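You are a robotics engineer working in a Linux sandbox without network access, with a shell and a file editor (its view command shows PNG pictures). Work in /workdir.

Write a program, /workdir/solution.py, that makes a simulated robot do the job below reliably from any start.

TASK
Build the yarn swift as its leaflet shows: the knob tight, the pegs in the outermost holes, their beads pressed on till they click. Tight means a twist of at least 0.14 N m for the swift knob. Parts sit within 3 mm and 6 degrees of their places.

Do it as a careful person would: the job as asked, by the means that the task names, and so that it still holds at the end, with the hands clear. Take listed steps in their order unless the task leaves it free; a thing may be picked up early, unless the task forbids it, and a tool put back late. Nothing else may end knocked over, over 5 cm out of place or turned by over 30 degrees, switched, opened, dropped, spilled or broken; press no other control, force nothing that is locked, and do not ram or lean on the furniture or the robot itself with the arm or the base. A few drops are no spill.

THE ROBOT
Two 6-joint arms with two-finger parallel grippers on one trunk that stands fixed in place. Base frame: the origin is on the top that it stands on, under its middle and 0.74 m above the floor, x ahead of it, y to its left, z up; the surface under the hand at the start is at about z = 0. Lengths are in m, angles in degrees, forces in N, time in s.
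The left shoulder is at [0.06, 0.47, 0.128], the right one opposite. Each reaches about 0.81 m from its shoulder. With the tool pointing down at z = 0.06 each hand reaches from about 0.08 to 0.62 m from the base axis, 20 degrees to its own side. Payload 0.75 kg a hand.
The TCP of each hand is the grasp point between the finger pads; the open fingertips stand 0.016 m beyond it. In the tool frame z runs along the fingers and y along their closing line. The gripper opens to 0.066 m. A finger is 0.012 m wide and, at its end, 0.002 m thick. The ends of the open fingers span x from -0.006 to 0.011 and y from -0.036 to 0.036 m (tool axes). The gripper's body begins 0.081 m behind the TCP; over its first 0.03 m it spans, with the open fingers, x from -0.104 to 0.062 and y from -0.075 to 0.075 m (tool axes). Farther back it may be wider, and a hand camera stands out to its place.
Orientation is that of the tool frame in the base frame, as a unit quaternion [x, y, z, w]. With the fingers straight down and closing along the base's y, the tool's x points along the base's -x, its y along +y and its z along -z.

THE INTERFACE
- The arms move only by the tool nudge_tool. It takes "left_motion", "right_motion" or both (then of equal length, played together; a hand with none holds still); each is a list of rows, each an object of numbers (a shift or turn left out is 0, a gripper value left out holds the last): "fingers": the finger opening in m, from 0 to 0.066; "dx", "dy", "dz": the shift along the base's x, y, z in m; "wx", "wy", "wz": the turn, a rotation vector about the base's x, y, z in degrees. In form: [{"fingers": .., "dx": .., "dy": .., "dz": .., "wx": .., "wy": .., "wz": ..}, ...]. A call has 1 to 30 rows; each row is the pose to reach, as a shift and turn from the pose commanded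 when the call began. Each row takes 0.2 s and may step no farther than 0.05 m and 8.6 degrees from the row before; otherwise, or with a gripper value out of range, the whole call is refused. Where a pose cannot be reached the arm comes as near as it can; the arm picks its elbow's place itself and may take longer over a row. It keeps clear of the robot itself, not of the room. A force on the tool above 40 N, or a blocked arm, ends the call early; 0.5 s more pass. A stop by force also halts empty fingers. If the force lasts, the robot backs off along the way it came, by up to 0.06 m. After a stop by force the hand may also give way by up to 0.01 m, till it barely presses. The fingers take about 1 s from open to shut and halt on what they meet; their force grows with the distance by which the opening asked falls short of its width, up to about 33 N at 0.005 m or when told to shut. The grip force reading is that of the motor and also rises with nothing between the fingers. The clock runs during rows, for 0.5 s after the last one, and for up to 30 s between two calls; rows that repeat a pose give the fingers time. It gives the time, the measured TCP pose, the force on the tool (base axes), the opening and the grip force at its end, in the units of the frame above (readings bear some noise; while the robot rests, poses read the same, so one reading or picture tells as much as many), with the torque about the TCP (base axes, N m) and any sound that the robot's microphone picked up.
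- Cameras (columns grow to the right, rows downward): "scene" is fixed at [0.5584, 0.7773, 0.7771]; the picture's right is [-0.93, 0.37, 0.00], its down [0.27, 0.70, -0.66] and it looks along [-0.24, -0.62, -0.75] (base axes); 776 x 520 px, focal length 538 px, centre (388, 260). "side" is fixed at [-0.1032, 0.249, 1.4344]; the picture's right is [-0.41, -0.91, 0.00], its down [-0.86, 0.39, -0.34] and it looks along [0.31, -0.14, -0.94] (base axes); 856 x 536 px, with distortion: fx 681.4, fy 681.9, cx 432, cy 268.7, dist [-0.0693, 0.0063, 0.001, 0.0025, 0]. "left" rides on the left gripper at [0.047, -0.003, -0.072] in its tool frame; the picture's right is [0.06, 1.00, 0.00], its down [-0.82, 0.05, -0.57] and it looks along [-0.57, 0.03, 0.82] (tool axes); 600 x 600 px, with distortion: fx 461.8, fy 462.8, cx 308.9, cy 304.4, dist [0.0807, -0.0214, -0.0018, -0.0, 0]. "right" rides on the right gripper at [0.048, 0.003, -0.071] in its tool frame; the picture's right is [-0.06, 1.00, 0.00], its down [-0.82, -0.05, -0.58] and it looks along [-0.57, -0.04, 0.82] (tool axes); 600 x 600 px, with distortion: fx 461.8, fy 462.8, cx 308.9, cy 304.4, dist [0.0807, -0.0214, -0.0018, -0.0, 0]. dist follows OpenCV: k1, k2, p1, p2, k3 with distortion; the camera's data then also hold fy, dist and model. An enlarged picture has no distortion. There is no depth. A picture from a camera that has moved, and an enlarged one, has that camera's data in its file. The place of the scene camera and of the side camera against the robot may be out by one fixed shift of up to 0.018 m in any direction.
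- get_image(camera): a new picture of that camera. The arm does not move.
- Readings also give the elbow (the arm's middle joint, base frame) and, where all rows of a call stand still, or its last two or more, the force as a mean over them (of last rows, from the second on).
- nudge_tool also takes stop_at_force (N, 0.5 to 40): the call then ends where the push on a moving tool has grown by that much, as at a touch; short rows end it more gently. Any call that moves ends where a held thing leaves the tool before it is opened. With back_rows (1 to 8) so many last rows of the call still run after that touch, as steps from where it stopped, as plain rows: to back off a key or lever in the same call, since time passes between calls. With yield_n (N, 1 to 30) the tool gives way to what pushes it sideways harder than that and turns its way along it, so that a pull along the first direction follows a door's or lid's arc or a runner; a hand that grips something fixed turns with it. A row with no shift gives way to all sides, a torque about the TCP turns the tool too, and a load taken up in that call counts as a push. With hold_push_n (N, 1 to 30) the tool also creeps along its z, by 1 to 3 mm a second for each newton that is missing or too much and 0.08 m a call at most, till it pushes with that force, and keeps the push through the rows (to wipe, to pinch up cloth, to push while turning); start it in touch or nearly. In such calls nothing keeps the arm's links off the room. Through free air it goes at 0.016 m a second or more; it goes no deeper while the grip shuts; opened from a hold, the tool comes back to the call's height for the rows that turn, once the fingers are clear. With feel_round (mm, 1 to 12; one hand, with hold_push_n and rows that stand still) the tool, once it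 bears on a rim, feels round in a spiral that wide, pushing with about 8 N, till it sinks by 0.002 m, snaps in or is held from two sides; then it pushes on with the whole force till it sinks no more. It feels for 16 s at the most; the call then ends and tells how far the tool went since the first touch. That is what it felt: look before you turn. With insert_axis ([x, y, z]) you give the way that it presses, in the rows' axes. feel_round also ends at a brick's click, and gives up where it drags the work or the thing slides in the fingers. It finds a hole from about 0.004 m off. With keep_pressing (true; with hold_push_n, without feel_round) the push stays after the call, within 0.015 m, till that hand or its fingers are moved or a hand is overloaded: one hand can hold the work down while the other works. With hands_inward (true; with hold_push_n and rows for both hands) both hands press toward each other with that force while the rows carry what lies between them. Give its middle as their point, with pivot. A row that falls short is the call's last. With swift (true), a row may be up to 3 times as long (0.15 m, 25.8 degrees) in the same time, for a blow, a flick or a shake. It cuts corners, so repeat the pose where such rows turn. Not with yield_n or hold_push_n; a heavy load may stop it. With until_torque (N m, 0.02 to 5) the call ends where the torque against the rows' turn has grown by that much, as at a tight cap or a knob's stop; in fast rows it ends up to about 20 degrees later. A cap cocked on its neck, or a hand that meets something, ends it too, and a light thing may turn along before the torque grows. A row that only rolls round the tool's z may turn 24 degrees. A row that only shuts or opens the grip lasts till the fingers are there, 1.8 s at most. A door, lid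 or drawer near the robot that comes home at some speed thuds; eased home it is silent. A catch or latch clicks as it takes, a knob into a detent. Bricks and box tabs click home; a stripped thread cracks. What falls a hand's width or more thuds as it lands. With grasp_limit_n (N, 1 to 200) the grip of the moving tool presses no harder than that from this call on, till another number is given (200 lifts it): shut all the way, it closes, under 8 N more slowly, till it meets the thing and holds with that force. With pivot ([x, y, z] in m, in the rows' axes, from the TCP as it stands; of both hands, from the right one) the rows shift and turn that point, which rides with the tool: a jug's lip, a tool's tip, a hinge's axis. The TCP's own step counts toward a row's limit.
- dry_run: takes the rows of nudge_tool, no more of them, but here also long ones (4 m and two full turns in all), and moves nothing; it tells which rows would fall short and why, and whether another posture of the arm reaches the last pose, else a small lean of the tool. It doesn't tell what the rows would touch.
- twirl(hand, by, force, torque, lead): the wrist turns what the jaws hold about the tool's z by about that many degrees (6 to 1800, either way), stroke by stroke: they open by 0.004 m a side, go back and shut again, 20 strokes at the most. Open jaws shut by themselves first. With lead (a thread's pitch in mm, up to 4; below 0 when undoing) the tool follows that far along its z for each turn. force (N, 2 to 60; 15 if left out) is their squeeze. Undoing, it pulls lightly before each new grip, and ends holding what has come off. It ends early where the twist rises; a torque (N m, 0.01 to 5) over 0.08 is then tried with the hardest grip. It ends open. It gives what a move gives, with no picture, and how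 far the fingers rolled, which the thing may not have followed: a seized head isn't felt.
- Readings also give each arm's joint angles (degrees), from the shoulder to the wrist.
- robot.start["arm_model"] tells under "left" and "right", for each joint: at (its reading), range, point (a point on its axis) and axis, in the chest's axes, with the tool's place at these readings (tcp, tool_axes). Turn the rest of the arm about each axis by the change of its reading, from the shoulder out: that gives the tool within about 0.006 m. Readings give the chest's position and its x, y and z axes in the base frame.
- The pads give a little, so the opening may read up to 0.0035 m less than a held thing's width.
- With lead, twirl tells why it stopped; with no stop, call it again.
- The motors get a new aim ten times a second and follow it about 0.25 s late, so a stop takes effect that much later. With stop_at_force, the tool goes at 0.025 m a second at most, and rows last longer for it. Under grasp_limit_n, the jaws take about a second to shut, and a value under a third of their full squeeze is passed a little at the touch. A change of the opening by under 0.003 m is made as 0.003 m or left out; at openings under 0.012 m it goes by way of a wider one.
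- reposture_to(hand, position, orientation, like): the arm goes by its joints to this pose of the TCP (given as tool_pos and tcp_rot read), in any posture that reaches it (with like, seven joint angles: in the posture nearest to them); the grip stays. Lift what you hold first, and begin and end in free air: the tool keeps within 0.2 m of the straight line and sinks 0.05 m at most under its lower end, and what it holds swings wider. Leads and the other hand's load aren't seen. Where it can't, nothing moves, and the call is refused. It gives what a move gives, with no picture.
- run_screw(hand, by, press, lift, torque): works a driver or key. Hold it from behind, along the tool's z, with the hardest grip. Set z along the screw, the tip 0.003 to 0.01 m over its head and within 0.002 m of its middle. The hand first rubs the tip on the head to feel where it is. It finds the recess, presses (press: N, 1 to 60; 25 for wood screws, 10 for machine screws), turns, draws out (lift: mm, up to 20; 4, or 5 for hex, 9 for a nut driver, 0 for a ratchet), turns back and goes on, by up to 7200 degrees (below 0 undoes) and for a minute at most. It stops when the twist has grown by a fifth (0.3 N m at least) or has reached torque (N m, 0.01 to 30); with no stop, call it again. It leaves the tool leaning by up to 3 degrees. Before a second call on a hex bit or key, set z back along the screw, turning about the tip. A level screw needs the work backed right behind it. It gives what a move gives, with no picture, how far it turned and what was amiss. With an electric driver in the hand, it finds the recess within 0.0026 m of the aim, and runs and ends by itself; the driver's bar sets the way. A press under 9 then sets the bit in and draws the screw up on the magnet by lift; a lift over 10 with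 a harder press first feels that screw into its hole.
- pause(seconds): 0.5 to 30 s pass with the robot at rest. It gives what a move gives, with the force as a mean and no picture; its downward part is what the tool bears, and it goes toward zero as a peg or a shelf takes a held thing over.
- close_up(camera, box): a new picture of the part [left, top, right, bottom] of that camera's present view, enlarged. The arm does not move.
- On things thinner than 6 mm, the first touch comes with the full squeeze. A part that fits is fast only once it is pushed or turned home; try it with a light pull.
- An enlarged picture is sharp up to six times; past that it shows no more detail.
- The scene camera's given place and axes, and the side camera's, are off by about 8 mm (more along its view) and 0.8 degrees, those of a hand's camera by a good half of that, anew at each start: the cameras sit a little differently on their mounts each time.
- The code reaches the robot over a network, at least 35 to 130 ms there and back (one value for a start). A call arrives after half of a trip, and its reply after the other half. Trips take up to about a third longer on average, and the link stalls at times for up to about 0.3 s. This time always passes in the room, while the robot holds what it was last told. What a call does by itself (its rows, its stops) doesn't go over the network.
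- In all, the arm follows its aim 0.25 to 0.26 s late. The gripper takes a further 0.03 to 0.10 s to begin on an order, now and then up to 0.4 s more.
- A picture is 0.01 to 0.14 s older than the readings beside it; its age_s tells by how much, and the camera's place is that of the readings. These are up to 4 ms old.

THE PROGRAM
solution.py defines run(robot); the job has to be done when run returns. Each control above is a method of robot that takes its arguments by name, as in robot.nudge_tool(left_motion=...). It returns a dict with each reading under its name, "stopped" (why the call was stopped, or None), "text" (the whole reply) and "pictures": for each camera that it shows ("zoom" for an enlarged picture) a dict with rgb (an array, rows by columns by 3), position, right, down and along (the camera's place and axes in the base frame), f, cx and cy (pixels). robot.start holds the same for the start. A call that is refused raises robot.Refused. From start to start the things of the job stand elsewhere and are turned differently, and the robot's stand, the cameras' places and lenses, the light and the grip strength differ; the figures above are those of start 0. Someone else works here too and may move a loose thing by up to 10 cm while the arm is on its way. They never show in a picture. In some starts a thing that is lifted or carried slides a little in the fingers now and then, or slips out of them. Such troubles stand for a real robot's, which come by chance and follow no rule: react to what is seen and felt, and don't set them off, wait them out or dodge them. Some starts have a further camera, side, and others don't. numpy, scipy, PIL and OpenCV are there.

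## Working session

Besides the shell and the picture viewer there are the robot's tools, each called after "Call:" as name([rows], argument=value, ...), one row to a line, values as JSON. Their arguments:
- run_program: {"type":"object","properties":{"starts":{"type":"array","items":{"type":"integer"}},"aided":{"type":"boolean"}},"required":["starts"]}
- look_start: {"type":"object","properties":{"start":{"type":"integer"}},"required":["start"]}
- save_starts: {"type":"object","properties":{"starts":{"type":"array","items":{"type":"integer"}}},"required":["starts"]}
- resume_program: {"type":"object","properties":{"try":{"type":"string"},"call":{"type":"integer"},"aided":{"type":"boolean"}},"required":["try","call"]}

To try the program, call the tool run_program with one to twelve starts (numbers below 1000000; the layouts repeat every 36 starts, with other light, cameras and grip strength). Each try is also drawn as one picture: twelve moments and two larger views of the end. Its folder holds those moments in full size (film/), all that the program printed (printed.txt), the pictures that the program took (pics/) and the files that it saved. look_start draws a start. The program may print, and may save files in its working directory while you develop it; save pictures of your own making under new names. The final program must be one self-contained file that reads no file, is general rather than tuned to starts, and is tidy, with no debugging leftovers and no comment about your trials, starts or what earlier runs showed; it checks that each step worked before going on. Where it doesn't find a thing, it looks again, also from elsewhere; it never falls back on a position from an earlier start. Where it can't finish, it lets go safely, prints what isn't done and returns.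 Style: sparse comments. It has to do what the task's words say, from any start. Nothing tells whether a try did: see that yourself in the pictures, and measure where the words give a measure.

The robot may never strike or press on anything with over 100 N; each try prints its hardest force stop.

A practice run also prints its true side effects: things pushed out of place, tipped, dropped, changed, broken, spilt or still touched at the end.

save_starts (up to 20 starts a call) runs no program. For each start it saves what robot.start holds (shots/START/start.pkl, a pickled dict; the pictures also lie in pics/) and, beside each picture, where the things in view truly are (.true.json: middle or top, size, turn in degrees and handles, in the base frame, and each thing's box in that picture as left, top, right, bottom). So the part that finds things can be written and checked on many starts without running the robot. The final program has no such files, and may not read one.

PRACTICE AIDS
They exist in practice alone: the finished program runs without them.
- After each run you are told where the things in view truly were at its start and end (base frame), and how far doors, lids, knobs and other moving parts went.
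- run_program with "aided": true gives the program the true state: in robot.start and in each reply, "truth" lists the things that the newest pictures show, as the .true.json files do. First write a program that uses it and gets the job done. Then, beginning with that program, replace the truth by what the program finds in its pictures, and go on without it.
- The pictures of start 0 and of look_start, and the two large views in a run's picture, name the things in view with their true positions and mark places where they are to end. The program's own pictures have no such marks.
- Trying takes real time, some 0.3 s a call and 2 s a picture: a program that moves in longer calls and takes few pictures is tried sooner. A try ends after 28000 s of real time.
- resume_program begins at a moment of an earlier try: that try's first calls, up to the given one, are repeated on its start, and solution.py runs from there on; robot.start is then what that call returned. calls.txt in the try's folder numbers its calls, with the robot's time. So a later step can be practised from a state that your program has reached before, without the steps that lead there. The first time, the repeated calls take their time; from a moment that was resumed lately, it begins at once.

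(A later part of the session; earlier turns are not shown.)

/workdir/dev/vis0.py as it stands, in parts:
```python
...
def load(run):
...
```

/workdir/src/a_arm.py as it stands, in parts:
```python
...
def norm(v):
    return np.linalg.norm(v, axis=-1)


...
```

```bash
cd /workdir; awk '$1>=719 && $1<=870' runs/062_start133/trace.txt | grep -v " track " | cut -c1-190 | head -90; cat src/e_plan.py
```

```text
719 1034s peg peg [227.3,166.6,85.5] err[35.0,-41.5,117.7] tilt87/18.3 met=0.15 lean=17.98 off=[2.4,0.9,0.2] col=0.00
719 1034s FAILED a peg does not stand upright tb=
734 1057s found peg [173.3,179.4,8.0] err[9.8,-1.6,-2.0] tilt87/90.0 scores=[51.9,9.8,11.3,33.9,9.4,10.4,32.3,34.0,34.5,15.5,11.6,26.8,15.6,-1.3,-0.2,-1.7,-8.5,-5.1,0.5,-0.6,-0.7]
737 1097s confirm peg [173.6,174.0,8.0] err[10.2,-7.2,-2.0] tilt87/90.0 score=0.45 both=[0.5,0.2]
739 1099s confirm peg [173.6,173.6,8.0] err[10.1,-7.5,-2.0] tilt87/90.0 score=0.60 both=[0.6,0.3]
741 1102s over peg [173.6,173.6,8.0] l g25.4 F[-0.4,3.5,7.3] cost15.7 pitch50 miss=[0.4,0.7,0.1]
743 1103s load peg [177.4,175.3,16.8] err[10.8,-5.2,8.5] tilt87/87.7 l g12.1 F[-0.8,-0.4,2.8] off[-19.1,-1.7,38.0] met=0.29 moved=[-5.9,1.1,-9.3]
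743 1103s FAILED the peg is not seen in the fingers tb=
752 1118s load peg [279.0,434.2,265.3] err[19.0,-4.9,-0.5] tilt37/37.6 l g12.1 F[-0.4,-0.8,-4.1] off[-19.1,-1.7,38.0] met=0.45 moved=[-7.3,0.7,-4.3]
754 1121s load peg [280.2,433.0,263.0] err[18.7,-5.0,-0.4] tilt36/36.8 l g12.5 F[-4.0,2.4,-7.1] off[-24.6,1.5,35.1] met=0.38 moved=[0.2,0.2,0.6]
767 1135s lifted r g27.7 F[-1.2,-2.5,-1.9] short=[0.0,0.0,1.8] tipped=-0.18
770 1138s load peg [221.6,172.6,120.0] err[14.2,0.8,-4.5] tilt4/0.6 l g12.5 F[-0.1,1.5,1.3] off[-24.3,1.7,35.7] met=0.45 moved=[0.8,1.7,-1.2]
775 1146s aim peg [221.6,172.6,120.0] l g12.5 F[-1.5,0.9,2.3] miss=[0.9,0.6,3.2] X=[222.4,168.7,91.1]
776 1147s in peg [221.6,172.6,120.0] l g12.5 F[-2.0,3.3,3.3] miss=[0.2,-0.0,-2.1] x=[-7.5,-2.2]
777 1148s lower peg [221.6,172.6,120.0] l g12.5 F[4.3,1.2,17.9] miss=[-0.7,-0.3,4.0]
783 1156s load peg [215.5,165.4,75.5] err[14.8,0.6,-13.8] tilt6/11.0 l g12.5 F[-1.3,-2.2,8.5] off[-23.6,4.3,34.4] met=0.39 moved=[-6.2,1.5,7.1]
783 1156s down peg [215.5,165.4,75.5] miss=[2.3,-6.6,-1.6]
785 1159s load peg [222.9,171.0,115.5] err[14.6,1.2,-13.6] tilt5/9.6 l g12.5 F[-1.9,-0.2,-5.8] off[-24.4,6.4,45.0] met=0.33 moved=[-0.2,-0.1,-0.2]
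785 1159s FAILED the peg is not seen in the fingers tb=
796 1173s load peg [282.4,438.7,253.5] err[24.8,-1.7,-6.6] tilt37/28.9 l g12.5 F[-4.3,0.5,-4.9] off[-24.4,6.4,45.0] met=0.51 moved=[-0.3,0.8,-0.4]
799 1181s load peg [287.8,336.6,26.7] err[25.7,-8.6,-15.0] tilt11/5.7 l g12.5 F[0.9,-0.6,4.1] off[-24.6,8.3,44.6] met=0.36 moved=[-5.5,-0.0,-0.2]
801 1185s put peg [281.5,339.5,-0.7] l g12.5 F[-1.2,-0.6,3.2] tilt=0 cost=0.20 miss=[1.2,-0.4,-0.7] pitch=34.66
804 1187s confirm peg [273.4,339.1,-0.0] err[20.4,-25.9,34.5] tilt87/0.0 score=0.34 both=[0.0,-0.1]
806 1191s confirm peg [263.7,333.3,-0.0] err[10.7,-31.7,34.5] tilt87/0.0 score=-0.04 both=[-0.1,-0.1]
808 1194s found peg [261.3,308.6,8.0] err[10.7,-12.0,-2.0] tilt87/90.0 scores=[37.3]
810 1199s found peg [261.9,308.6,8.0] err[10.5,-12.0,-2.0] tilt87/90.0 scores=[33.5]
813 1209s found peg [261.7,316.8,8.0] err[11.2,-3.8,-2.0] tilt87/90.0 scores=[55.8]
816 1220s confirm peg [264.2,314.8,8.0] err[12.8,-5.7,-2.0] tilt87/90.0 score=0.53 both=[0.5,0.4]
818 1222s over peg [264.2,314.8,8.0] l g35.5 F[-4.9,0.2,10.4] cost6.4 pitch40 miss=[-0.4,0.9,0.1]
820 1223s load peg [273.2,307.9,-10.1] err[13.9,-16.8,-1.7] tilt86/65.6 l g12.5 F[-1.7,-0.8,4.0] off[-23.8,-3.3,34.3] met=0.52 moved=[-8.6,3.3,6.9]
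823 1231s load peg [273.1,438.7,246.7] err[19.8,-3.4,-11.3] tilt46/25.8 l g12.5 F[-1.1,1.0,-5.9] off[-17.2,6.0,52.4] met=0.54 moved=[-0.0,-0.2,1.6]
836 1248s lifted r g27.7 F[-2.0,-3.8,-3.4] short=[0.0,0.0,1.7] tipped=-0.12
839 1252s load peg [219.6,172.2,128.4] err[8.7,-2.4,-3.1] tilt24/2.4 l g12.5 F[-4.8,6.7,-3.6] off[-17.2,5.2,54.0] met=0.51 moved=[6.9,0.8,-7.8]
844 1259s aim peg [219.6,172.2,128.4] l g12.5 F[3.3,-2.1,0.5] miss=[0.5,0.7,3.7] X=[223.7,168.8,92.6]
845 1260s in peg [219.6,172.2,128.4] l g12.5 F[-0.8,-1.0,2.7] miss=[-0.4,-0.3,-2.6] x=[-9.3,-0.3]
846 1262s lower peg [219.6,172.2,128.4] l g12.5 F[3.8,-0.4,13.2] miss=[-0.0,0.6,1.0]
847 1262s load peg [227.1,168.0,79.0] err[12.9,-2.9,-7.6] tilt25/3.8 l g12.5 F[3.8,-0.4,13.2] off[-10.3,6.4,46.2] met=0.47 moved=[-4.0,-0.3,2.4]
847 1262s down peg [227.1,168.0,79.0] miss=[1.1,2.7,0.2]
849 ['grip', 'release', 'leave', 'set_pegs'] thud 
851 1267s seated peg [224.0,167.4,77.4] err[10.8,-47.1,111.9] tilt87/3.2 met=0 d=[0.0,0.0,0.0]
851 1267s FAILED the peg is not in its place tb=
869 1299s found peg [176.1,205.3,8.0] err[6.8,-3.4,-2.0] tilt87/90.0 scores=[46.6,35.4,1.6,8.1,9.3,-4.9,-1.4,36.6,3.8,2.1,13.3,0.2,4.1,13.0,-6.4,-7.9,-4.8,-4.5,-11.4,2.8,2.4]

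Placing = namedtuple('Placing', 'cost p R')
Plan = namedtuple('Plan', 'cost arm p R offset direct')
NOWHERE = Placing(np.inf, None, None)
ANY_TURN, RISES, PITCHES = range(0, 360, 15), (0, .02, .045), (0, -10, -20, -30, -40, 15, 30)
SIGHT = rot_y(-20) @ UP


def opening_for(part):
    return min(part.hold.width + (.022, .012, .012, .009)[part.cramped], OPEN)


def tips_below(point, R):
    """How far the fingertips reach below a point of the hand."""
    return max(R[2] @ (point - (x, 0, .016)) for x in (-.004, .008))


def hover(R):
    """How far above a part the hand can be and still have it in the picture."""
    return .028 if R[2, 0] < -.6 else .045


def stand_off(part, R):
    """Where a held part waits over its place; a bead waits aside, so as not to hide the pin."""
    return .028 * UP - unit(R[:, 0] * FLAT) * max(.004 + .04 * R[2, 0], 0) * (part.kind == 'bead')


def best_of(plans):
    return min((plan for plan in plans if plan.cost < np.inf), key=lambda plan: plan.cost, default=None)


class Scene:
    """What stands where, and how the arms get at it."""
    POLE = np.vstack([ball_ring(.03 * UP, .032, .02), ball_line(.06 * UP, .1 * UP, .037, 3),
                      ball_line(.12 * UP, [-.06, 0, .5], .03, 14)])

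    def __init__(self, arms):
        self.arms, self.loose, self.swift = arms, [], []
        self.table, self.fixed, self.helper = None, self.POLE, None

    def other(self, arm):
        return self.arms[1 - self.arms.index(arm)]

    def obstacles(self, arm=None, without=()):
        """Balls around all things, and around the other arm if one is named."""
        held = [a.load for a in self.arms]
        balls = [part.balls() for part in self.loose + self.swift if part not in without and part not in held and not part.lost]
        return np.vstack([self.fixed, *balls, *([self.other(arm).balls()] if arm else [])])

    def upward(self, arm, q, height):
        p, R = arm.pose(q)
        if height < p[2] + .002:
            return [q]
        inward = unit((arm.shoulder - p) * FLAT)
        tops = p * FLAT + height * UP + np.arange(0, .15, .006)[:, None] * inward
        return arm.line(q, next((top for top in tops if arm.solve(top, R)[2] > arm.LOW[2] + 3), tops[0]))

    def route(self, arm, start, goal, gap):
        """The lowest clear way up, across and down, or None."""
        balls, loaded = self.obstacles(arm), arm.load is not None

        def room(q):
            return min(arm.clearance(q, g, balls, loaded) for g in {gap, arm.gap()})

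        for margin, graze in [(.04, .002)] * (loaded and arm.load.is_bar) + [(.022, .002), (.012, .002), (.004, .008)]:
            for height in np.arange(min(arm.pose(start)[0][2], arm.pose(goal)[0][2]), .37, .015):
                up, down = self.upward(arm, start, height), self.upward(arm, goal, height)
                across = np.linspace(up[-1], down[-1], int(abs(up[-1] - down[-1]).max() / 2.5) + 2)
                if (all(arm.slack(q) > -2 and arm.lowest(q) > .03 and room(q) > margin for q in across) and
                        all(min(map(room, leg)) > min(room(leg[0]) - graze, .003) for leg in (up, down))):
                    return [leg for leg in (up, list(across), down[::-1]) if len(leg) > 1]
        return None

    def rest_pose(self, arm):
        return arm.solve(arm.shoulder * FLAT + .2 * heading(10 * arm.side) + .3 * UP, tool_axes(10 * arm.side))

    def rests(self, arm):
        return norm(arm.pose()[0] - arm.pose(self.rest_pose(arm))[0]) < .04

    def travel(self, arm, goal, fingers=None):
        other = self.other(arm)
        if other is not self.helper and other.load is None and not self.rests(other):
            self.park(other)
        self.drive(arm, goal, fingers)

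    def park(self, arm):
        self.drive(arm, self.rest_pose(arm))

    def drive(self, arm, goal, fingers=None):
        """Goes to these joints; where there is no direct way, with the arm drawn in."""
        if arm.name in arm.link.adrift:
            arm.sync()
        gap, start, rest = arm.gap() if fingers is None else fingers, arm.joints(), self.rest_pose(arm)
        here, there = (np.r_[q[0], rest[1:5], q[5]] for q in (start, goal))
        for vias in [], [there], [here], [here, there], *([rest + np.eye(6)[5] * roll] for roll in (0, 90, -90)):
            stops = [start, *vias, goal]
            ways = [self.route(arm, a, b, gap) for a, b in zip(stops, stops[1:])]
            if all(ways):
                return arm.follow(sum(ways, []), fingers=fingers)
        raise Failed(f'no clear way for the {arm.name} arm')

    def placing(self, arm, X, offset, R, gap, balls, turns=ANY_TURN, rises=RISES, roll=0, loaded=False):
        """The best of these turns about the vertical for a hand whose point at offset is to be at X."""
        best = NOWHERE
        for angle in turns:
            S = rot_z(angle) @ R
            way = [arm.solve(X - S @ offset + rise * UP, S) for rise in rises]
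            slack = min(map(arm.slack, way))
            if slack <= 0:
                continue
            # The last degrees of the elbow add hardly any reach.
            slack = min(slack, (min(q[2] for q in way) - arm.LOW[2]) ** 2 / 60)
            cost = 4 / (slack + 2) + ((way[0][5] - roll) / 130) ** 2 + abs(way[0][3]) / 40
            if cost < best.cost:
                room = min(arm.clearance(q, gap, balls, loaded) for q in way)
                cost += (.01 / room) ** 2 if room > .001 else np.inf
                best = min(best, Placing(cost, X - S @ offset, S), key=lambda placing: placing.cost)
        return best

    def grasp(self, arm, part, pitch, turns, balls, aside=0):
        """The best of these turns for taking a part with the hand so pitched."""
        R, touch = tool_axes(0, pitch), np.array([.002 * (part.kind != 'knob'), 0, part.hold.bite])
        X = part.world(np.array([aside, 0, part.hold.height]))
        if part.is_bar:
            turns, own = bearing(part.R[:, 0]) + np.array([0, 180]), part.balls()
            balls = np.vstack([balls, own[norm(own[:, :3] - X) > .05]])
        X[2] = max(X[2], tips_below(touch, R) + .0015)
        cost, p, R = self.placing(arm, X, touch, R, opening_for(part), balls - [0, 0, 0, .005 * (part.cramped > 2)], turns)
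        cost += abs(pitch) / 12 + max(pitch, 0) / 4 * (part.kind == 'peg')
        return Plan(cost, arm, p, R, None if R is None else (part.p - p) @ R, True)

    def plan(self, part, balls, target=None, arms=None, rises=RISES, pitches=PITCHES):
        """The best arm and grip to take a standing part from among the balls and bring it to a target, or None."""
        plans, there = [], self.obstacles(without=[part, *self.swift])
        for arm in arms or self.arms:
            for pitch in pitches:
                if any(plan.cost < abs(pitch) / 12 for plan in plans):
                    continue
                plan = self.grasp(arm, part, pitch, ANY_TURN, balls)
                if plan.cost < np.inf and target is not None:
                    placing = self.placing(arm, target, plan.offset, tool_axes(0, pitch), opening_for(part), there, rises=rises)
                    plan = plan._replace(cost=plan.cost + placing.cost)
                plans.append(plan)
        return best_of(plans)

    def plan_turn(self, part, arms):
        """Any grip on a part, best one from which the hand can turn it as far upright as may be; or None."""
        balls, tilt, plans = self.obstacles(without=[part]), tilt_of(part.R), []
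        if part.is_bar:
            # The middle is left for the other hand.
            plans = [self.grasp(arm, part, pitch, None, balls, aside)
                     for arm, pitch, aside in product(arms, PITCHES, (.045, -.045, .07, -.07))]
        for arm, pitch, side in product(arms * (not part.is_bar), range(-50, 41, 10), (1, -1)):
            swing = (50 - pitch) * (side < 0) if part.kind == 'peg' else 45 + side * (pitch + 5)
            swing = swing if part.kind == 'bead' else 90 * (swing >= 90)
            aslant = abs(tilt - 90) < (55 if part.cramped > 1 else 70)
            plan = self.grasp(arm, part, pitch, [bearing(side * part.R[:, 2])] if aslant else ANY_TURN, balls)
            plans.append(plan._replace(cost=plan.cost + max(tilt - swing, 0) / 6))
        return best_of(plan._replace(direct=False) for plan in plans)

    def resting(self, arm, spot, tilt):
        """Where the hand rests its load on a spot; one that stays tilted points sideways, to be taken again."""
        axis = tool_axes(0) @ arm.load_axes[:, 2]
        part = copy(arm.load).lay(spot, bearing(axis), tilt)
        R = align(axis, part.R[:, 2]) @ tool_axes(0)
        X = spot + UP * max(part.middle()[2], tips_below(arm.middle(), R) + .001)
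        sideways = bearing(spot - arm.shoulder) - bearing(axis) + np.r_[60:121:15, 240:301:15]
        turns = sideways if tilt and not part.is_bar else ANY_TURN
        return self.placing(arm, X, arm.middle(), R, opening_for(part), self.obstacles(arm), turns, loaded=part.is_bar)

    def viewpoint(self, arm, X, aside=0, pitch=0, distance=.26):
        """Joints from which the camera sees X, about as far away and aside from the arm's plane as asked."""
        balls = self.obstacles()
        choices = [(abs(a - aside) / 30 + abs(b - pitch) / 15 + abs(d - distance) / .06, a, b, d)
                   for a in range(-150, 151, 15) for b in range(-40, 21, 10) for d in np.arange(.14, .43, .04)]
        for _, a, b, d in sorted(choices):
            R = tool_axes(bearing(X - arm.shoulder) + a * arm.side, b)
            p = X - R @ (arm.mount[0] + d * SIGHT)
            q = arm.solve(p, R)
            if arm.slack(q) > 3 and (p[2] > .06 and arm.clearance(q, OPEN, balls) > .025 if self.table else
                                     p[2] > .19 and .08 < p[0] < .46):
                return q
        raise Failed('no place to look from')
```

```bash
cd /workdir; cat > /tmp/l134.py <<'EOF'
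import pickle, numpy as np, sys
np.set_printoptions(precision=3, suppress=True, linewidth=200)
L = pickle.load(open(sys.argv[1] + '/log.pkl','rb'))
a,b=int(sys.argv[2]),int(sys.argv[3])
for name,kw,d,_ in L:
    n=d.get('n',0)
    if a<=n<=b:
        rows=[k+str(len(v)) for k,v in kw.items() if 'motion' in k]
        print(n,name,rows,d['stack'][2:7],'t%.0f'%d.get('clock',0),d.get('heard') or '')
        if 'left_tool_pos' in d:
            print('    L',np.array(d['left_tool_pos']),'q',d['left_joint angles'],'g',d['left_finger_gap'],'F',d['left_wrist_force'])
            print('    R',np.array(d['right_tool_pos']),'q',d['right_joint angles'],'g',d['right_finger_gap'],'F',d['right_wrist_force'])
        for t in d.get('truth') or []:
            if 'peg' in t['name'] and 'holder' not in t['name'] or 'teal' in t['name']: print('        ',t['name'],np.array(t['centre']),t['tilt'],t['yaw'] if 'teal' in t['name'] else '')
EOF
python3 /tmp/l134.py runs/062_start134 709 751 | cut -c1-190 | awk '/^[0-9]/{n=$1} (n>=709 && n<=721) || n>=741' | head -150
```

```text
709 nudge_tool ['left_motion3'] ['run', 'follow', 'move', 'rise', 'release'] t1033 
    L [0.22  0.178 0.221] q [59.7, -4.2, 0.0, 96.3, 2.6, 89.3, 4.4] g 0.0398 F [-1.4, 0.7, -5.9]
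    R [ 0.224 -0.041  0.103] q [69.7, 22.4, 0.0, 83.0, -1.6, 74.4, -22.9] g 0.0273 F [2.4, 2.8, -0.5]
         teal swift arm [0.222 0.022 0.089] 0 -180.0
         swift peg [ 0.222 -0.127  0.135] 2 
         swift peg [0.372 0.022 0.131] 0 
         swift peg [0.222 0.172 0.127] 2 
         swift peg [0.072 0.021 0.13 ] 0 
         peg bead [0.072 0.021 0.179] 0 
         peg bead [ 0.222 -0.126  0.184] 2 
         peg bead [0.225 0.186 0.012] 100 
         peg bead [0.372 0.022 0.179] 0 
710 get_image [] ['leave', 'set_beads', 'attempt', 'work', 'run'] t0 
         teal swift arm [0.222 0.022 0.089] 0 -180.0
         swift peg [ 0.222 -0.127  0.135] 2 
         swift peg [0.372 0.022 0.131] 0 
         swift peg [0.222 0.172 0.127] 2 
         swift peg [0.072 0.021 0.13 ] 0 
         peg bead [0.072 0.021 0.179] 0 
         peg bead [ 0.222 -0.126  0.184] 2 
         peg bead [0.225 0.187 0.012] 105 
         peg bead [0.372 0.022 0.179] 0 
711 nudge_tool ['left_motion2'] ['run', 'push', 'relax', 'lift_hands', 'recover'] t1034 
    L [0.221 0.178 0.222] q [59.7, -4.2, 0.0, 96.2, 2.5, 89.3, 4.4] g 0.0398 F [-0.5, 1.8, -0.6]
    R [ 0.224 -0.041  0.103] q [69.7, 22.4, 0.0, 83.0, -1.6, 74.4, -22.9] g 0.0273 F [1.4, 3.2, 0.9]
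         teal swift arm [0.222 0.022 0.089] 0 -180.0
         swift peg [ 0.222 -0.127  0.135] 2 
         swift peg [0.372 0.022 0.131] 0 
         swift peg [0.222 0.172 0.127] 2 
         swift peg [0.072 0.021 0.13 ] 0 
         peg bead [0.072 0.021 0.179] 0 
         peg bead [ 0.222 -0.126  0.184] 2 
         peg bead [0.225 0.187 0.012] 103 
         peg bead [0.372 0.022 0.179] 0 
712 nudge_tool ['left_motion1'] ['grip', 'lift_hands', 'recover', 'attempt', 'work'] t1035 
    L [0.22  0.178 0.222] q [59.7, -4.2, 0.0, 96.2, 2.7, 89.3, 4.4] g 0.0537 F [0.3, 0.1, -1.4]
    R [ 0.224 -0.041  0.103] q [69.7, 22.4, 0.0, 83.0, -1.6, 74.4, -22.9] g 0.0273 F [1.1, 3.5, -0.7]
         teal swift arm [0.222 0.022 0.089] 0 -180.0
         swift peg [ 0.222 -0.127  0.135] 2 
         swift peg [0.372 0.022 0.131] 0 
         swift peg [0.222 0.172 0.127] 2 
         swift peg [0.072 0.021 0.13 ] 0 
         peg bead [0.072 0.021 0.179] 0 
         peg bead [ 0.222 -0.126  0.183] 2 
         peg bead [0.225 0.187 0.012] 103 
         peg bead [0.372 0.022 0.179] 0 
713 nudge_tool ['left_motion1'] ['run', 'follow', 'move', 'rise', 'lift_hands'] t1036 
    L [0.22  0.178 0.222] q [59.7, -4.2, 0.0, 96.2, 2.7, 89.3, 4.4] g 0.0537 F [-0.4, 0.0, -1.5]
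    R [ 0.224 -0.041  0.103] q [69.7, 22.4, 0.0, 83.0, -1.6, 74.4, -22.9] g 0.0273 F [0.8, 2.3, 0.0]
         teal swift arm [0.222 0.022 0.089] 0 -180.0
         swift peg [ 0.222 -0.127  0.135] 2 
         swift peg [0.372 0.022 0.131] 0 
         swift peg [0.222 0.172 0.127] 2 
         swift peg [0.072 0.021 0.13 ] 0 
         peg bead [0.072 0.021 0.179] 0 
         peg bead [ 0.222 -0.126  0.183] 2 
         peg bead [0.225 0.187 0.012] 103 
         peg bead [0.372 0.022 0.179] 0 
714 nudge_tool ['right_motion2'] ['run', 'push', 'relax', 'lift_hands', 'recover'] t1037 
    L [0.22  0.178 0.222] q [59.7, -4.2, 0.0, 96.2, 2.7, 89.3, 4.4] g 0.0537 F [0.2, -0.2, -0.8]
    R [ 0.224 -0.041  0.103] q [69.7, 22.4, 0.0, 83.0, -1.6, 74.4, -22.9] g 0.0273 F [0.8, 1.0, 0.5]
         teal swift arm [0.222 0.022 0.089] 0 -180.0
         swift peg [ 0.222 -0.127  0.135] 2 
         swift peg [0.372 0.022 0.131] 0 
         swift peg [0.222 0.172 0.127] 2 
         swift peg [0.072 0.021 0.13 ] 0 
         peg bead [0.072 0.021 0.179] 0 
         peg bead [ 0.222 -0.126  0.183] 2 
         peg bead [0.225 0.187 0.012] 103 
         peg bead [0.372 0.022 0.179] 0 
715 nudge_tool ['left_motion9'] ['run', 'follow', 'drive', 'park', 'let_go_of_cross'] t1039 
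    L [0.252 0.434 0.301] q [9.1, -28.8, 0.0, 103.1, 1.6, 106.2, -1.8] g 0.0537 F [4.9, -2.1, 5.3]
    R [ 0.224 -0.041  0.103] q [69.7, 22.4, 0.0, 83.0, -1.7, 74.4, -22.8] g 0.0273 F [0.9, 1.1, -0.4]
         teal swift arm [0.222 0.022 0.089] 0 -180.0
         swift peg [ 0.222 -0.127  0.135] 2 
         swift peg [0.372 0.022 0.131] 0 
         swift peg [0.222 0.172 0.127] 2 
         swift peg [0.072 0.021 0.13 ] 0 
         peg bead [0.072 0.021 0.179] 0 
         peg bead [ 0.222 -0.126  0.183] 2 
         peg bead [0.225 0.187 0.012] 103 
         peg bead [0.372 0.022 0.179] 0 
716 nudge_tool ['right_motion2'] ['run', 'push', 'relax', 'let_go_of_cross', 'lift_hands'] t1040 
    L [0.251 0.434 0.301] q [9.1, -28.8, 0.0, 103.1, 1.6, 106.2, -1.9] g 0.0537 F [4.3, -2.4, 5.4]
    R [ 0.224 -0.041  0.103] q [69.7, 22.4, 0.0, 83.0, -1.7, 74.4, -22.8] g 0.0273 F [-0.5, -2.0, -0.2]
         teal swift arm [0.222 0.022 0.089] 0 -180.0
         swift peg [ 0.222 -0.127  0.135] 2 
         swift peg [0.372 0.022 0.131] 0 
         swift peg [0.222 0.172 0.127] 2 
         swift peg [0.072 0.021 0.13 ] 0 
         peg bead [0.072 0.021 0.179] 0 
         peg bead [ 0.222 -0.126  0.183] 2 
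         peg bead [0.225 0.187 0.012] 103 
         peg bead [0.372 0.022 0.179] 0 
717 nudge_tool ['right_motion1'] ['grip', 'let_go_of_cross', 'lift_hands', 'recover', 'attempt'] t1041 
    L [0.251 0.434 0.301] q [9.1, -28.8, 0.0, 103.1, 1.6, 106.2, -1.9] g 0.0537 F [4.9, -3.0, 5.1]
    R [ 0.224 -0.042  0.104] q [69.7, 22.4, 0.0, 83.0, -1.7, 74.8, -22.8] g 0.0442 F [-2.4, -6.7, -1.9]
         teal swift arm [0.222 0.022 0.089] 0 -180.0
         swift peg [ 0.223 -0.128  0.13 ] 0 
         swift peg [0.372 0.022 0.131] 0 
         swift peg [0.222 0.172 0.131] 0 
         swift peg [0.072 0.021 0.131] 0 
         peg bead [0.072 0.021 0.179] 0 
         peg bead [ 0.223 -0.128  0.179] 0 
         peg bead [0.225 0.187 0.012] 103 
         peg bead [0.372 0.022 0.179] 0 
718 nudge_tool ['right_motion3'] ['run', 'follow', 'move', 'rise', 'let_go_of_cross'] t1042 
    L [0.251 0.434 0.301] q [9.1, -28.8, 0.0, 103.2, 1.6, 106.2, -1.9] g 0.0537 F [4.3, -2.3, 3.7]
    R [ 0.224 -0.042  0.144] q [69.7, 21.1, 0.0, 77.1, -1.7, 82.5, -22.8] g 0.0442 F [-0.3, 0.4, -5.1]
         teal swift arm [0.222 0.022 0.089] 0 -180.0
         swift peg [ 0.223 -0.128  0.13 ] 0 
         swift peg [0.372 0.022 0.131] 0 
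         swift peg [0.222 0.172 0.131] 0 
         swift peg [0.072 0.021 0.131] 0 
         peg bead [0.072 0.021 0.179] 0 
         peg bead [ 0.223 -0.128  0.179] 0 
         peg bead [0.225 0.187 0.012] 103 
         peg bead [0.372 0.022 0.179] 0 
719 nudge_tool ['right_motion16'] ['run', 'follow', 'drive', 'park', 'travel'] t1046 
    L [0.251 0.434 0.3  ] q [9.1, -28.9, 0.0, 103.3, 1.6, 106.2, -1.9] g 0.0537 F [3.8, -1.3, 3.0]
    R [ 0.255 -0.439  0.3  ] q [10.2, -28.5, 0.0, 103.0, -1.0, 105.8, -2.2] g 0.0442 F [5.3, 0.6, 4.2]
         teal swift arm [0.222 0.022 0.089] 0 -180.0
         swift peg [ 0.223 -0.128  0.13 ] 0 
         swift peg [0.372 0.022 0.131] 0 
         swift peg [0.222 0.172 0.131] 0 
         swift peg [0.072 0.021 0.131] 0 
         peg bead [0.072 0.021 0.179] 0 
         peg bead [ 0.223 -0.128  0.179] 0 
         peg bead [0.225 0.187 0.012] 103 
         peg bead [0.372 0.022 0.179] 0 
720 nudge_tool ['left_motion11'] ['run', 'follow', 'drive', 'travel', 'look_at'] t1049 
    L [0.193 0.113 0.285] q [68.4, -0.9, 0.0, 80.8, 2.3, 91.3, -1.5] g 0.0657 F [-3.7, 9.6, -5.9]
    R [ 0.254 -0.439  0.3  ] q [10.1, -28.6, 0.0, 103.1, -1.0, 105.8, -2.2] g 0.0442 F [5.3, 1.9, 4.1]
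         teal swift arm [0.222 0.022 0.089] 0 -180.0
         swift peg [ 0.223 -0.128  0.13 ] 0 
         swift peg [0.372 0.022 0.131] 0 
         swift peg [0.222 0.172 0.131] 0 
         swift peg [0.072 0.021 0.131] 0 
         peg bead [0.072 0.021 0.179] 0 
         peg bead [ 0.223 -0.128  0.179] 0 
         peg bead [0.225 0.187 0.012] 103 
         peg bead [0.372 0.022 0.179] 0 
721 get_image [] ['look_at', 'find_swift', 'recover', 'attempt', 'work'] t0 
         teal swift arm [0.222 0.022 0.089] 0 -180.0
         swift peg [ 0.223 -0.128  0.13 ] 0 
         swift peg [0.372 0.022 0.131] 0 
         swift peg [0.222 0.172 0.131] 0 
         swift peg [0.072 0.021 0.131] 0 
         peg bead [0.072 0.021 0.179] 0 
         peg bead [ 0.223 -0.128  0.179] 0 
```

```bash
cd /workdir; python3 /tmp/l134.py runs/062_start134 741 750 | grep -v "0.372\|0.072\|0.071" | cut -c1-170; cat > /tmp/lean.py <<'EOF'
import pickle, numpy as np, sys, glob
np.set_printoptions(precision=3, suppress=True, linewidth=200)
for r in sorted(glob.glob('runs/062_*'))+sorted(glob.glob('runs/05[678]_*')):
    try: L = pickle.load(open(r + '/log.pkl','rb'))
    except Exception: continue
    last=0; out=[]
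    for name,kw,d,_ in L:
        if '_spoil' in str(d.get('stack')) or 'step' in d.get('stack',[]): break
        T=[t for t in d.get('truth') or [] if t['name']=='swift peg' and .11<t['centre'][2]<.14]
        teal=[t for t in d.get('truth') or [] if t['name']=='teal swift arm']
        if not teal: continue
        T=[t for t in T if abs(np.linalg.norm((np.array(t['centre'])-teal[0]['centre'])[:2])-.15)<.03]
        B=[t for t in d.get('truth') or [] if t['name']=='peg bead']
        T=[t for t in T if any(np.linalg.norm(np.array(t['centre'])-b['centre'])<.052 for b in B)]
        m=max([t['tilt'] for t in T],default=0)
        if m>=5 and abs(m-last)>1: out.append((d['n'],m,d['stack'][3:6]))
        last=m
    if out: print(r,out[:6])
EOF
python3 /tmp/lean.py | cut -c1-420
```

```text
741 get_image [] ['grab', 'pick', 'take_next', 'fetch', 'set_beads'] t0 
         teal swift arm [0.222 0.022 0.089] 0 -180.0
         swift peg [ 0.223 -0.128  0.13 ] 0 
         swift peg [0.222 0.172 0.131] 0 
         peg bead [ 0.223 -0.128  0.179] 0 
         peg bead [0.225 0.186 0.013] 103 
742 nudge_tool ['left_motion3'] ['run', 'follow', 'move', 'rise', 'pick'] t1092 
    L [0.229 0.192 0.05 ] q [38.8, -2.9, 0.0, 142.9, 68.3, 36.6, 67.6] g 0.025 F [-1.4, 0.1, -6.1]
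    R [ 0.253 -0.439  0.299] q [10.0, -28.8, 0.0, 103.5, -0.9, 105.9, -2.0] g 0.0442 F [2.2, 0.2, 1.2]
         teal swift arm [0.222 0.022 0.089] 0 -180.0
         swift peg [ 0.223 -0.128  0.13 ] 0 
         swift peg [0.222 0.172 0.131] 0 
         peg bead [ 0.223 -0.128  0.179] 0 
         peg bead [0.225 0.186 0.043] 103 
743 nudge_tool ['right_motion2'] ['run', 'push', 'relax', 'lift_hands', 'recover'] t1104 
    L [0.232 0.191 0.051] q [38.7, -3.0, 0.0, 142.6, 68.2, 36.7, 67.7] g 0.025 F [0.7, -1.4, -4.4]
    R [ 0.253 -0.439  0.299] q [9.9, -28.8, 0.0, 103.5, -0.9, 105.9, -2.0] g 0.0442 F [2.8, 2.0, 3.2]
         teal swift arm [0.222 0.022 0.089] 0 -180.0
         swift peg [ 0.223 -0.128  0.13 ] 0 
         swift peg [0.222 0.172 0.131] 0 
         peg bead [ 0.223 -0.128  0.179] 0 
         peg bead [0.227 0.185 0.045] 103 
744 nudge_tool ['right_motion1'] ['grip', 'lift_hands', 'recover', 'attempt', 'work'] t1106 
    L [0.232 0.191 0.052] q [38.7, -3.0, 0.0, 142.6, 68.2, 36.7, 67.7] g 0.025 F [-0.2, -1.1, -4.6]
    R [ 0.253 -0.44   0.299] q [9.9, -28.8, 0.0, 103.5, -1.1, 105.9, -2.0] g 0.0583 F [3.3, 0.0, 2.0]
         teal swift arm [0.222 0.022 0.089] 0 -180.0
         swift peg [ 0.223 -0.128  0.13 ] 0 
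         swift peg [0.222 0.172 0.131] 0 
         peg bead [ 0.223 -0.128  0.179] 0 
         peg bead [0.227 0.185 0.045] 103 
745 nudge_tool ['right_motion1'] ['run', 'follow', 'move', 'rise', 'lift_hands'] t1106 
    L [0.232 0.191 0.052] q [38.7, -3.0, 0.0, 142.6, 68.2, 36.7, 67.7] g 0.025 F [0.5, -1.3, -4.3]
    R [ 0.253 -0.44   0.299] q [9.9, -28.8, 0.0, 103.5, -1.1, 105.9, -2.0] g 0.0583 F [2.1, 0.5, 2.0]
         teal swift arm [0.222 0.022 0.089] 0 -180.0
         swift peg [ 0.223 -0.128  0.13 ] 0 
         swift peg [0.222 0.172 0.131] 0 
         peg bead [ 0.223 -0.128  0.179] 0 
         peg bead [0.227 0.185 0.046] 103 
746 nudge_tool ['left_motion2'] ['run', 'push', 'relax', 'lift_hands', 'recover'] t1107 
    L [0.232 0.191 0.052] q [38.7, -3.0, 0.0, 142.5, 68.2, 36.8, 67.6] g 0.025 F [-1.7, -0.7, 0.6]
    R [ 0.253 -0.44   0.299] q [9.9, -28.8, 0.0, 103.5, -1.1, 105.9, -2.0] g 0.0583 F [3.2, -0.6, 3.0]
         teal swift arm [0.222 0.022 0.089] 0 -180.0
         swift peg [ 0.223 -0.128  0.13 ] 0 
         swift peg [0.222 0.172 0.131] 0 
         peg bead [ 0.223 -0.128  0.179] 0 
         peg bead [0.227 0.185 0.046] 103 
747 nudge_tool ['left_motion3'] ['run', 'follow', 'move', 'rise', 'lift_hands'] t1108 
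    L [0.229 0.193 0.087] q [38.7, -9.5, 0.0, 139.8, 56.7, 41.6, 81.5] g 0.025 F [-0.9, -3.1, -12.4]
    R [ 0.252 -0.44   0.299] q [9.9, -28.8, 0.0, 103.6, -1.1, 105.9, -2.0] g 0.0583 F [2.4, 0.3, 2.4]
         teal swift arm [0.222 0.021 0.09 ] 1 -179.0
         swift peg [ 0.223 -0.134  0.122] 8 
         swift peg [0.22  0.168 0.142] 4 
         peg bead [ 0.221 -0.14   0.169] 8 
         peg bead [0.226 0.187 0.081] 100 
748 nudge_tool ['left_motion22'] ['run', 'follow', 'drive', 'park', 'find_swift'] t1114 thud
    L [0.251 0.433 0.3  ] q [9.2, -29.0, 0.0, 103.5, 1.8, 105.9, -1.4] g 0.025 F [-0.8, -2.1, -6.6]
    R [ 0.252 -0.44   0.299] q [10.0, -28.9, 0.0, 103.6, -1.1, 105.9, -2.0] g 0.0583 F [2.0, -0.7, 1.1]
         teal swift arm [0.221 0.023 0.089] 0 -179.0
         swift peg [ 0.266 -0.087  0.01 ] 87 
         swift peg [0.371 0.025 0.131] 0 
         swift peg [0.218 0.172 0.13 ] 0 
         peg bead [ 0.285 -0.043  0.013] 87 
         peg bead [0.249 0.435 0.295] 26 
         peg bead [0.371 0.025 0.179] 0 
749 nudge_tool ['right_motion13'] ['run', 'follow', 'drive', 'travel', 'look_at'] t1117 
    L [0.251 0.433 0.301] q [9.1, -29.1, 0.0, 103.3, 1.7, 106.1, -1.5] g 0.025 F [-2.1, -1.3, -5.6]
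    R [ 0.196 -0.064  0.287] q [72.0, 8.4, 0.0, 68.6, -1.1, 93.6, -2.5] g 0.066 F [-3.4, -10.8, -7.3]
         teal swift arm [0.221 0.023 0.089] 0 -179.0
         swift peg [ 0.266 -0.087  0.01 ] 87 
         swift peg [0.371 0.025 0.131] 0 
         swift peg [0.218 0.172 0.13 ] 0 
         peg bead [ 0.285 -0.043  0.013] 87 
         peg bead [0.249 0.436 0.296] 26 
         peg bead [0.371 0.025 0.179] 0 
750 get_image [] ['look_at', 'find_swift', 'recover', 'attempt', 'work'] t0 
         teal swift arm [0.221 0.023 0.089] 0 -179.0
         swift peg [ 0.266 -0.087  0.01 ] 87 
         swift peg [0.371 0.025 0.131] 0 
         swift peg [0.218 0.172 0.13 ] 0 
         peg bead [ 0.285 -0.043  0.013] 87 
         peg bead [0.249 0.436 0.296] 26 
         peg bead [0.371 0.025 0.179] 0 
runs/062_start134 [(747, 8, ['follow', 'move', 'rise'])]
runs/057_start111 [(499, 5, ['push', 'press', 'click'])]
runs/057_start117 [(652, 9, ['let_go_of_cross', 'lift_hands', 'recover'])]
```

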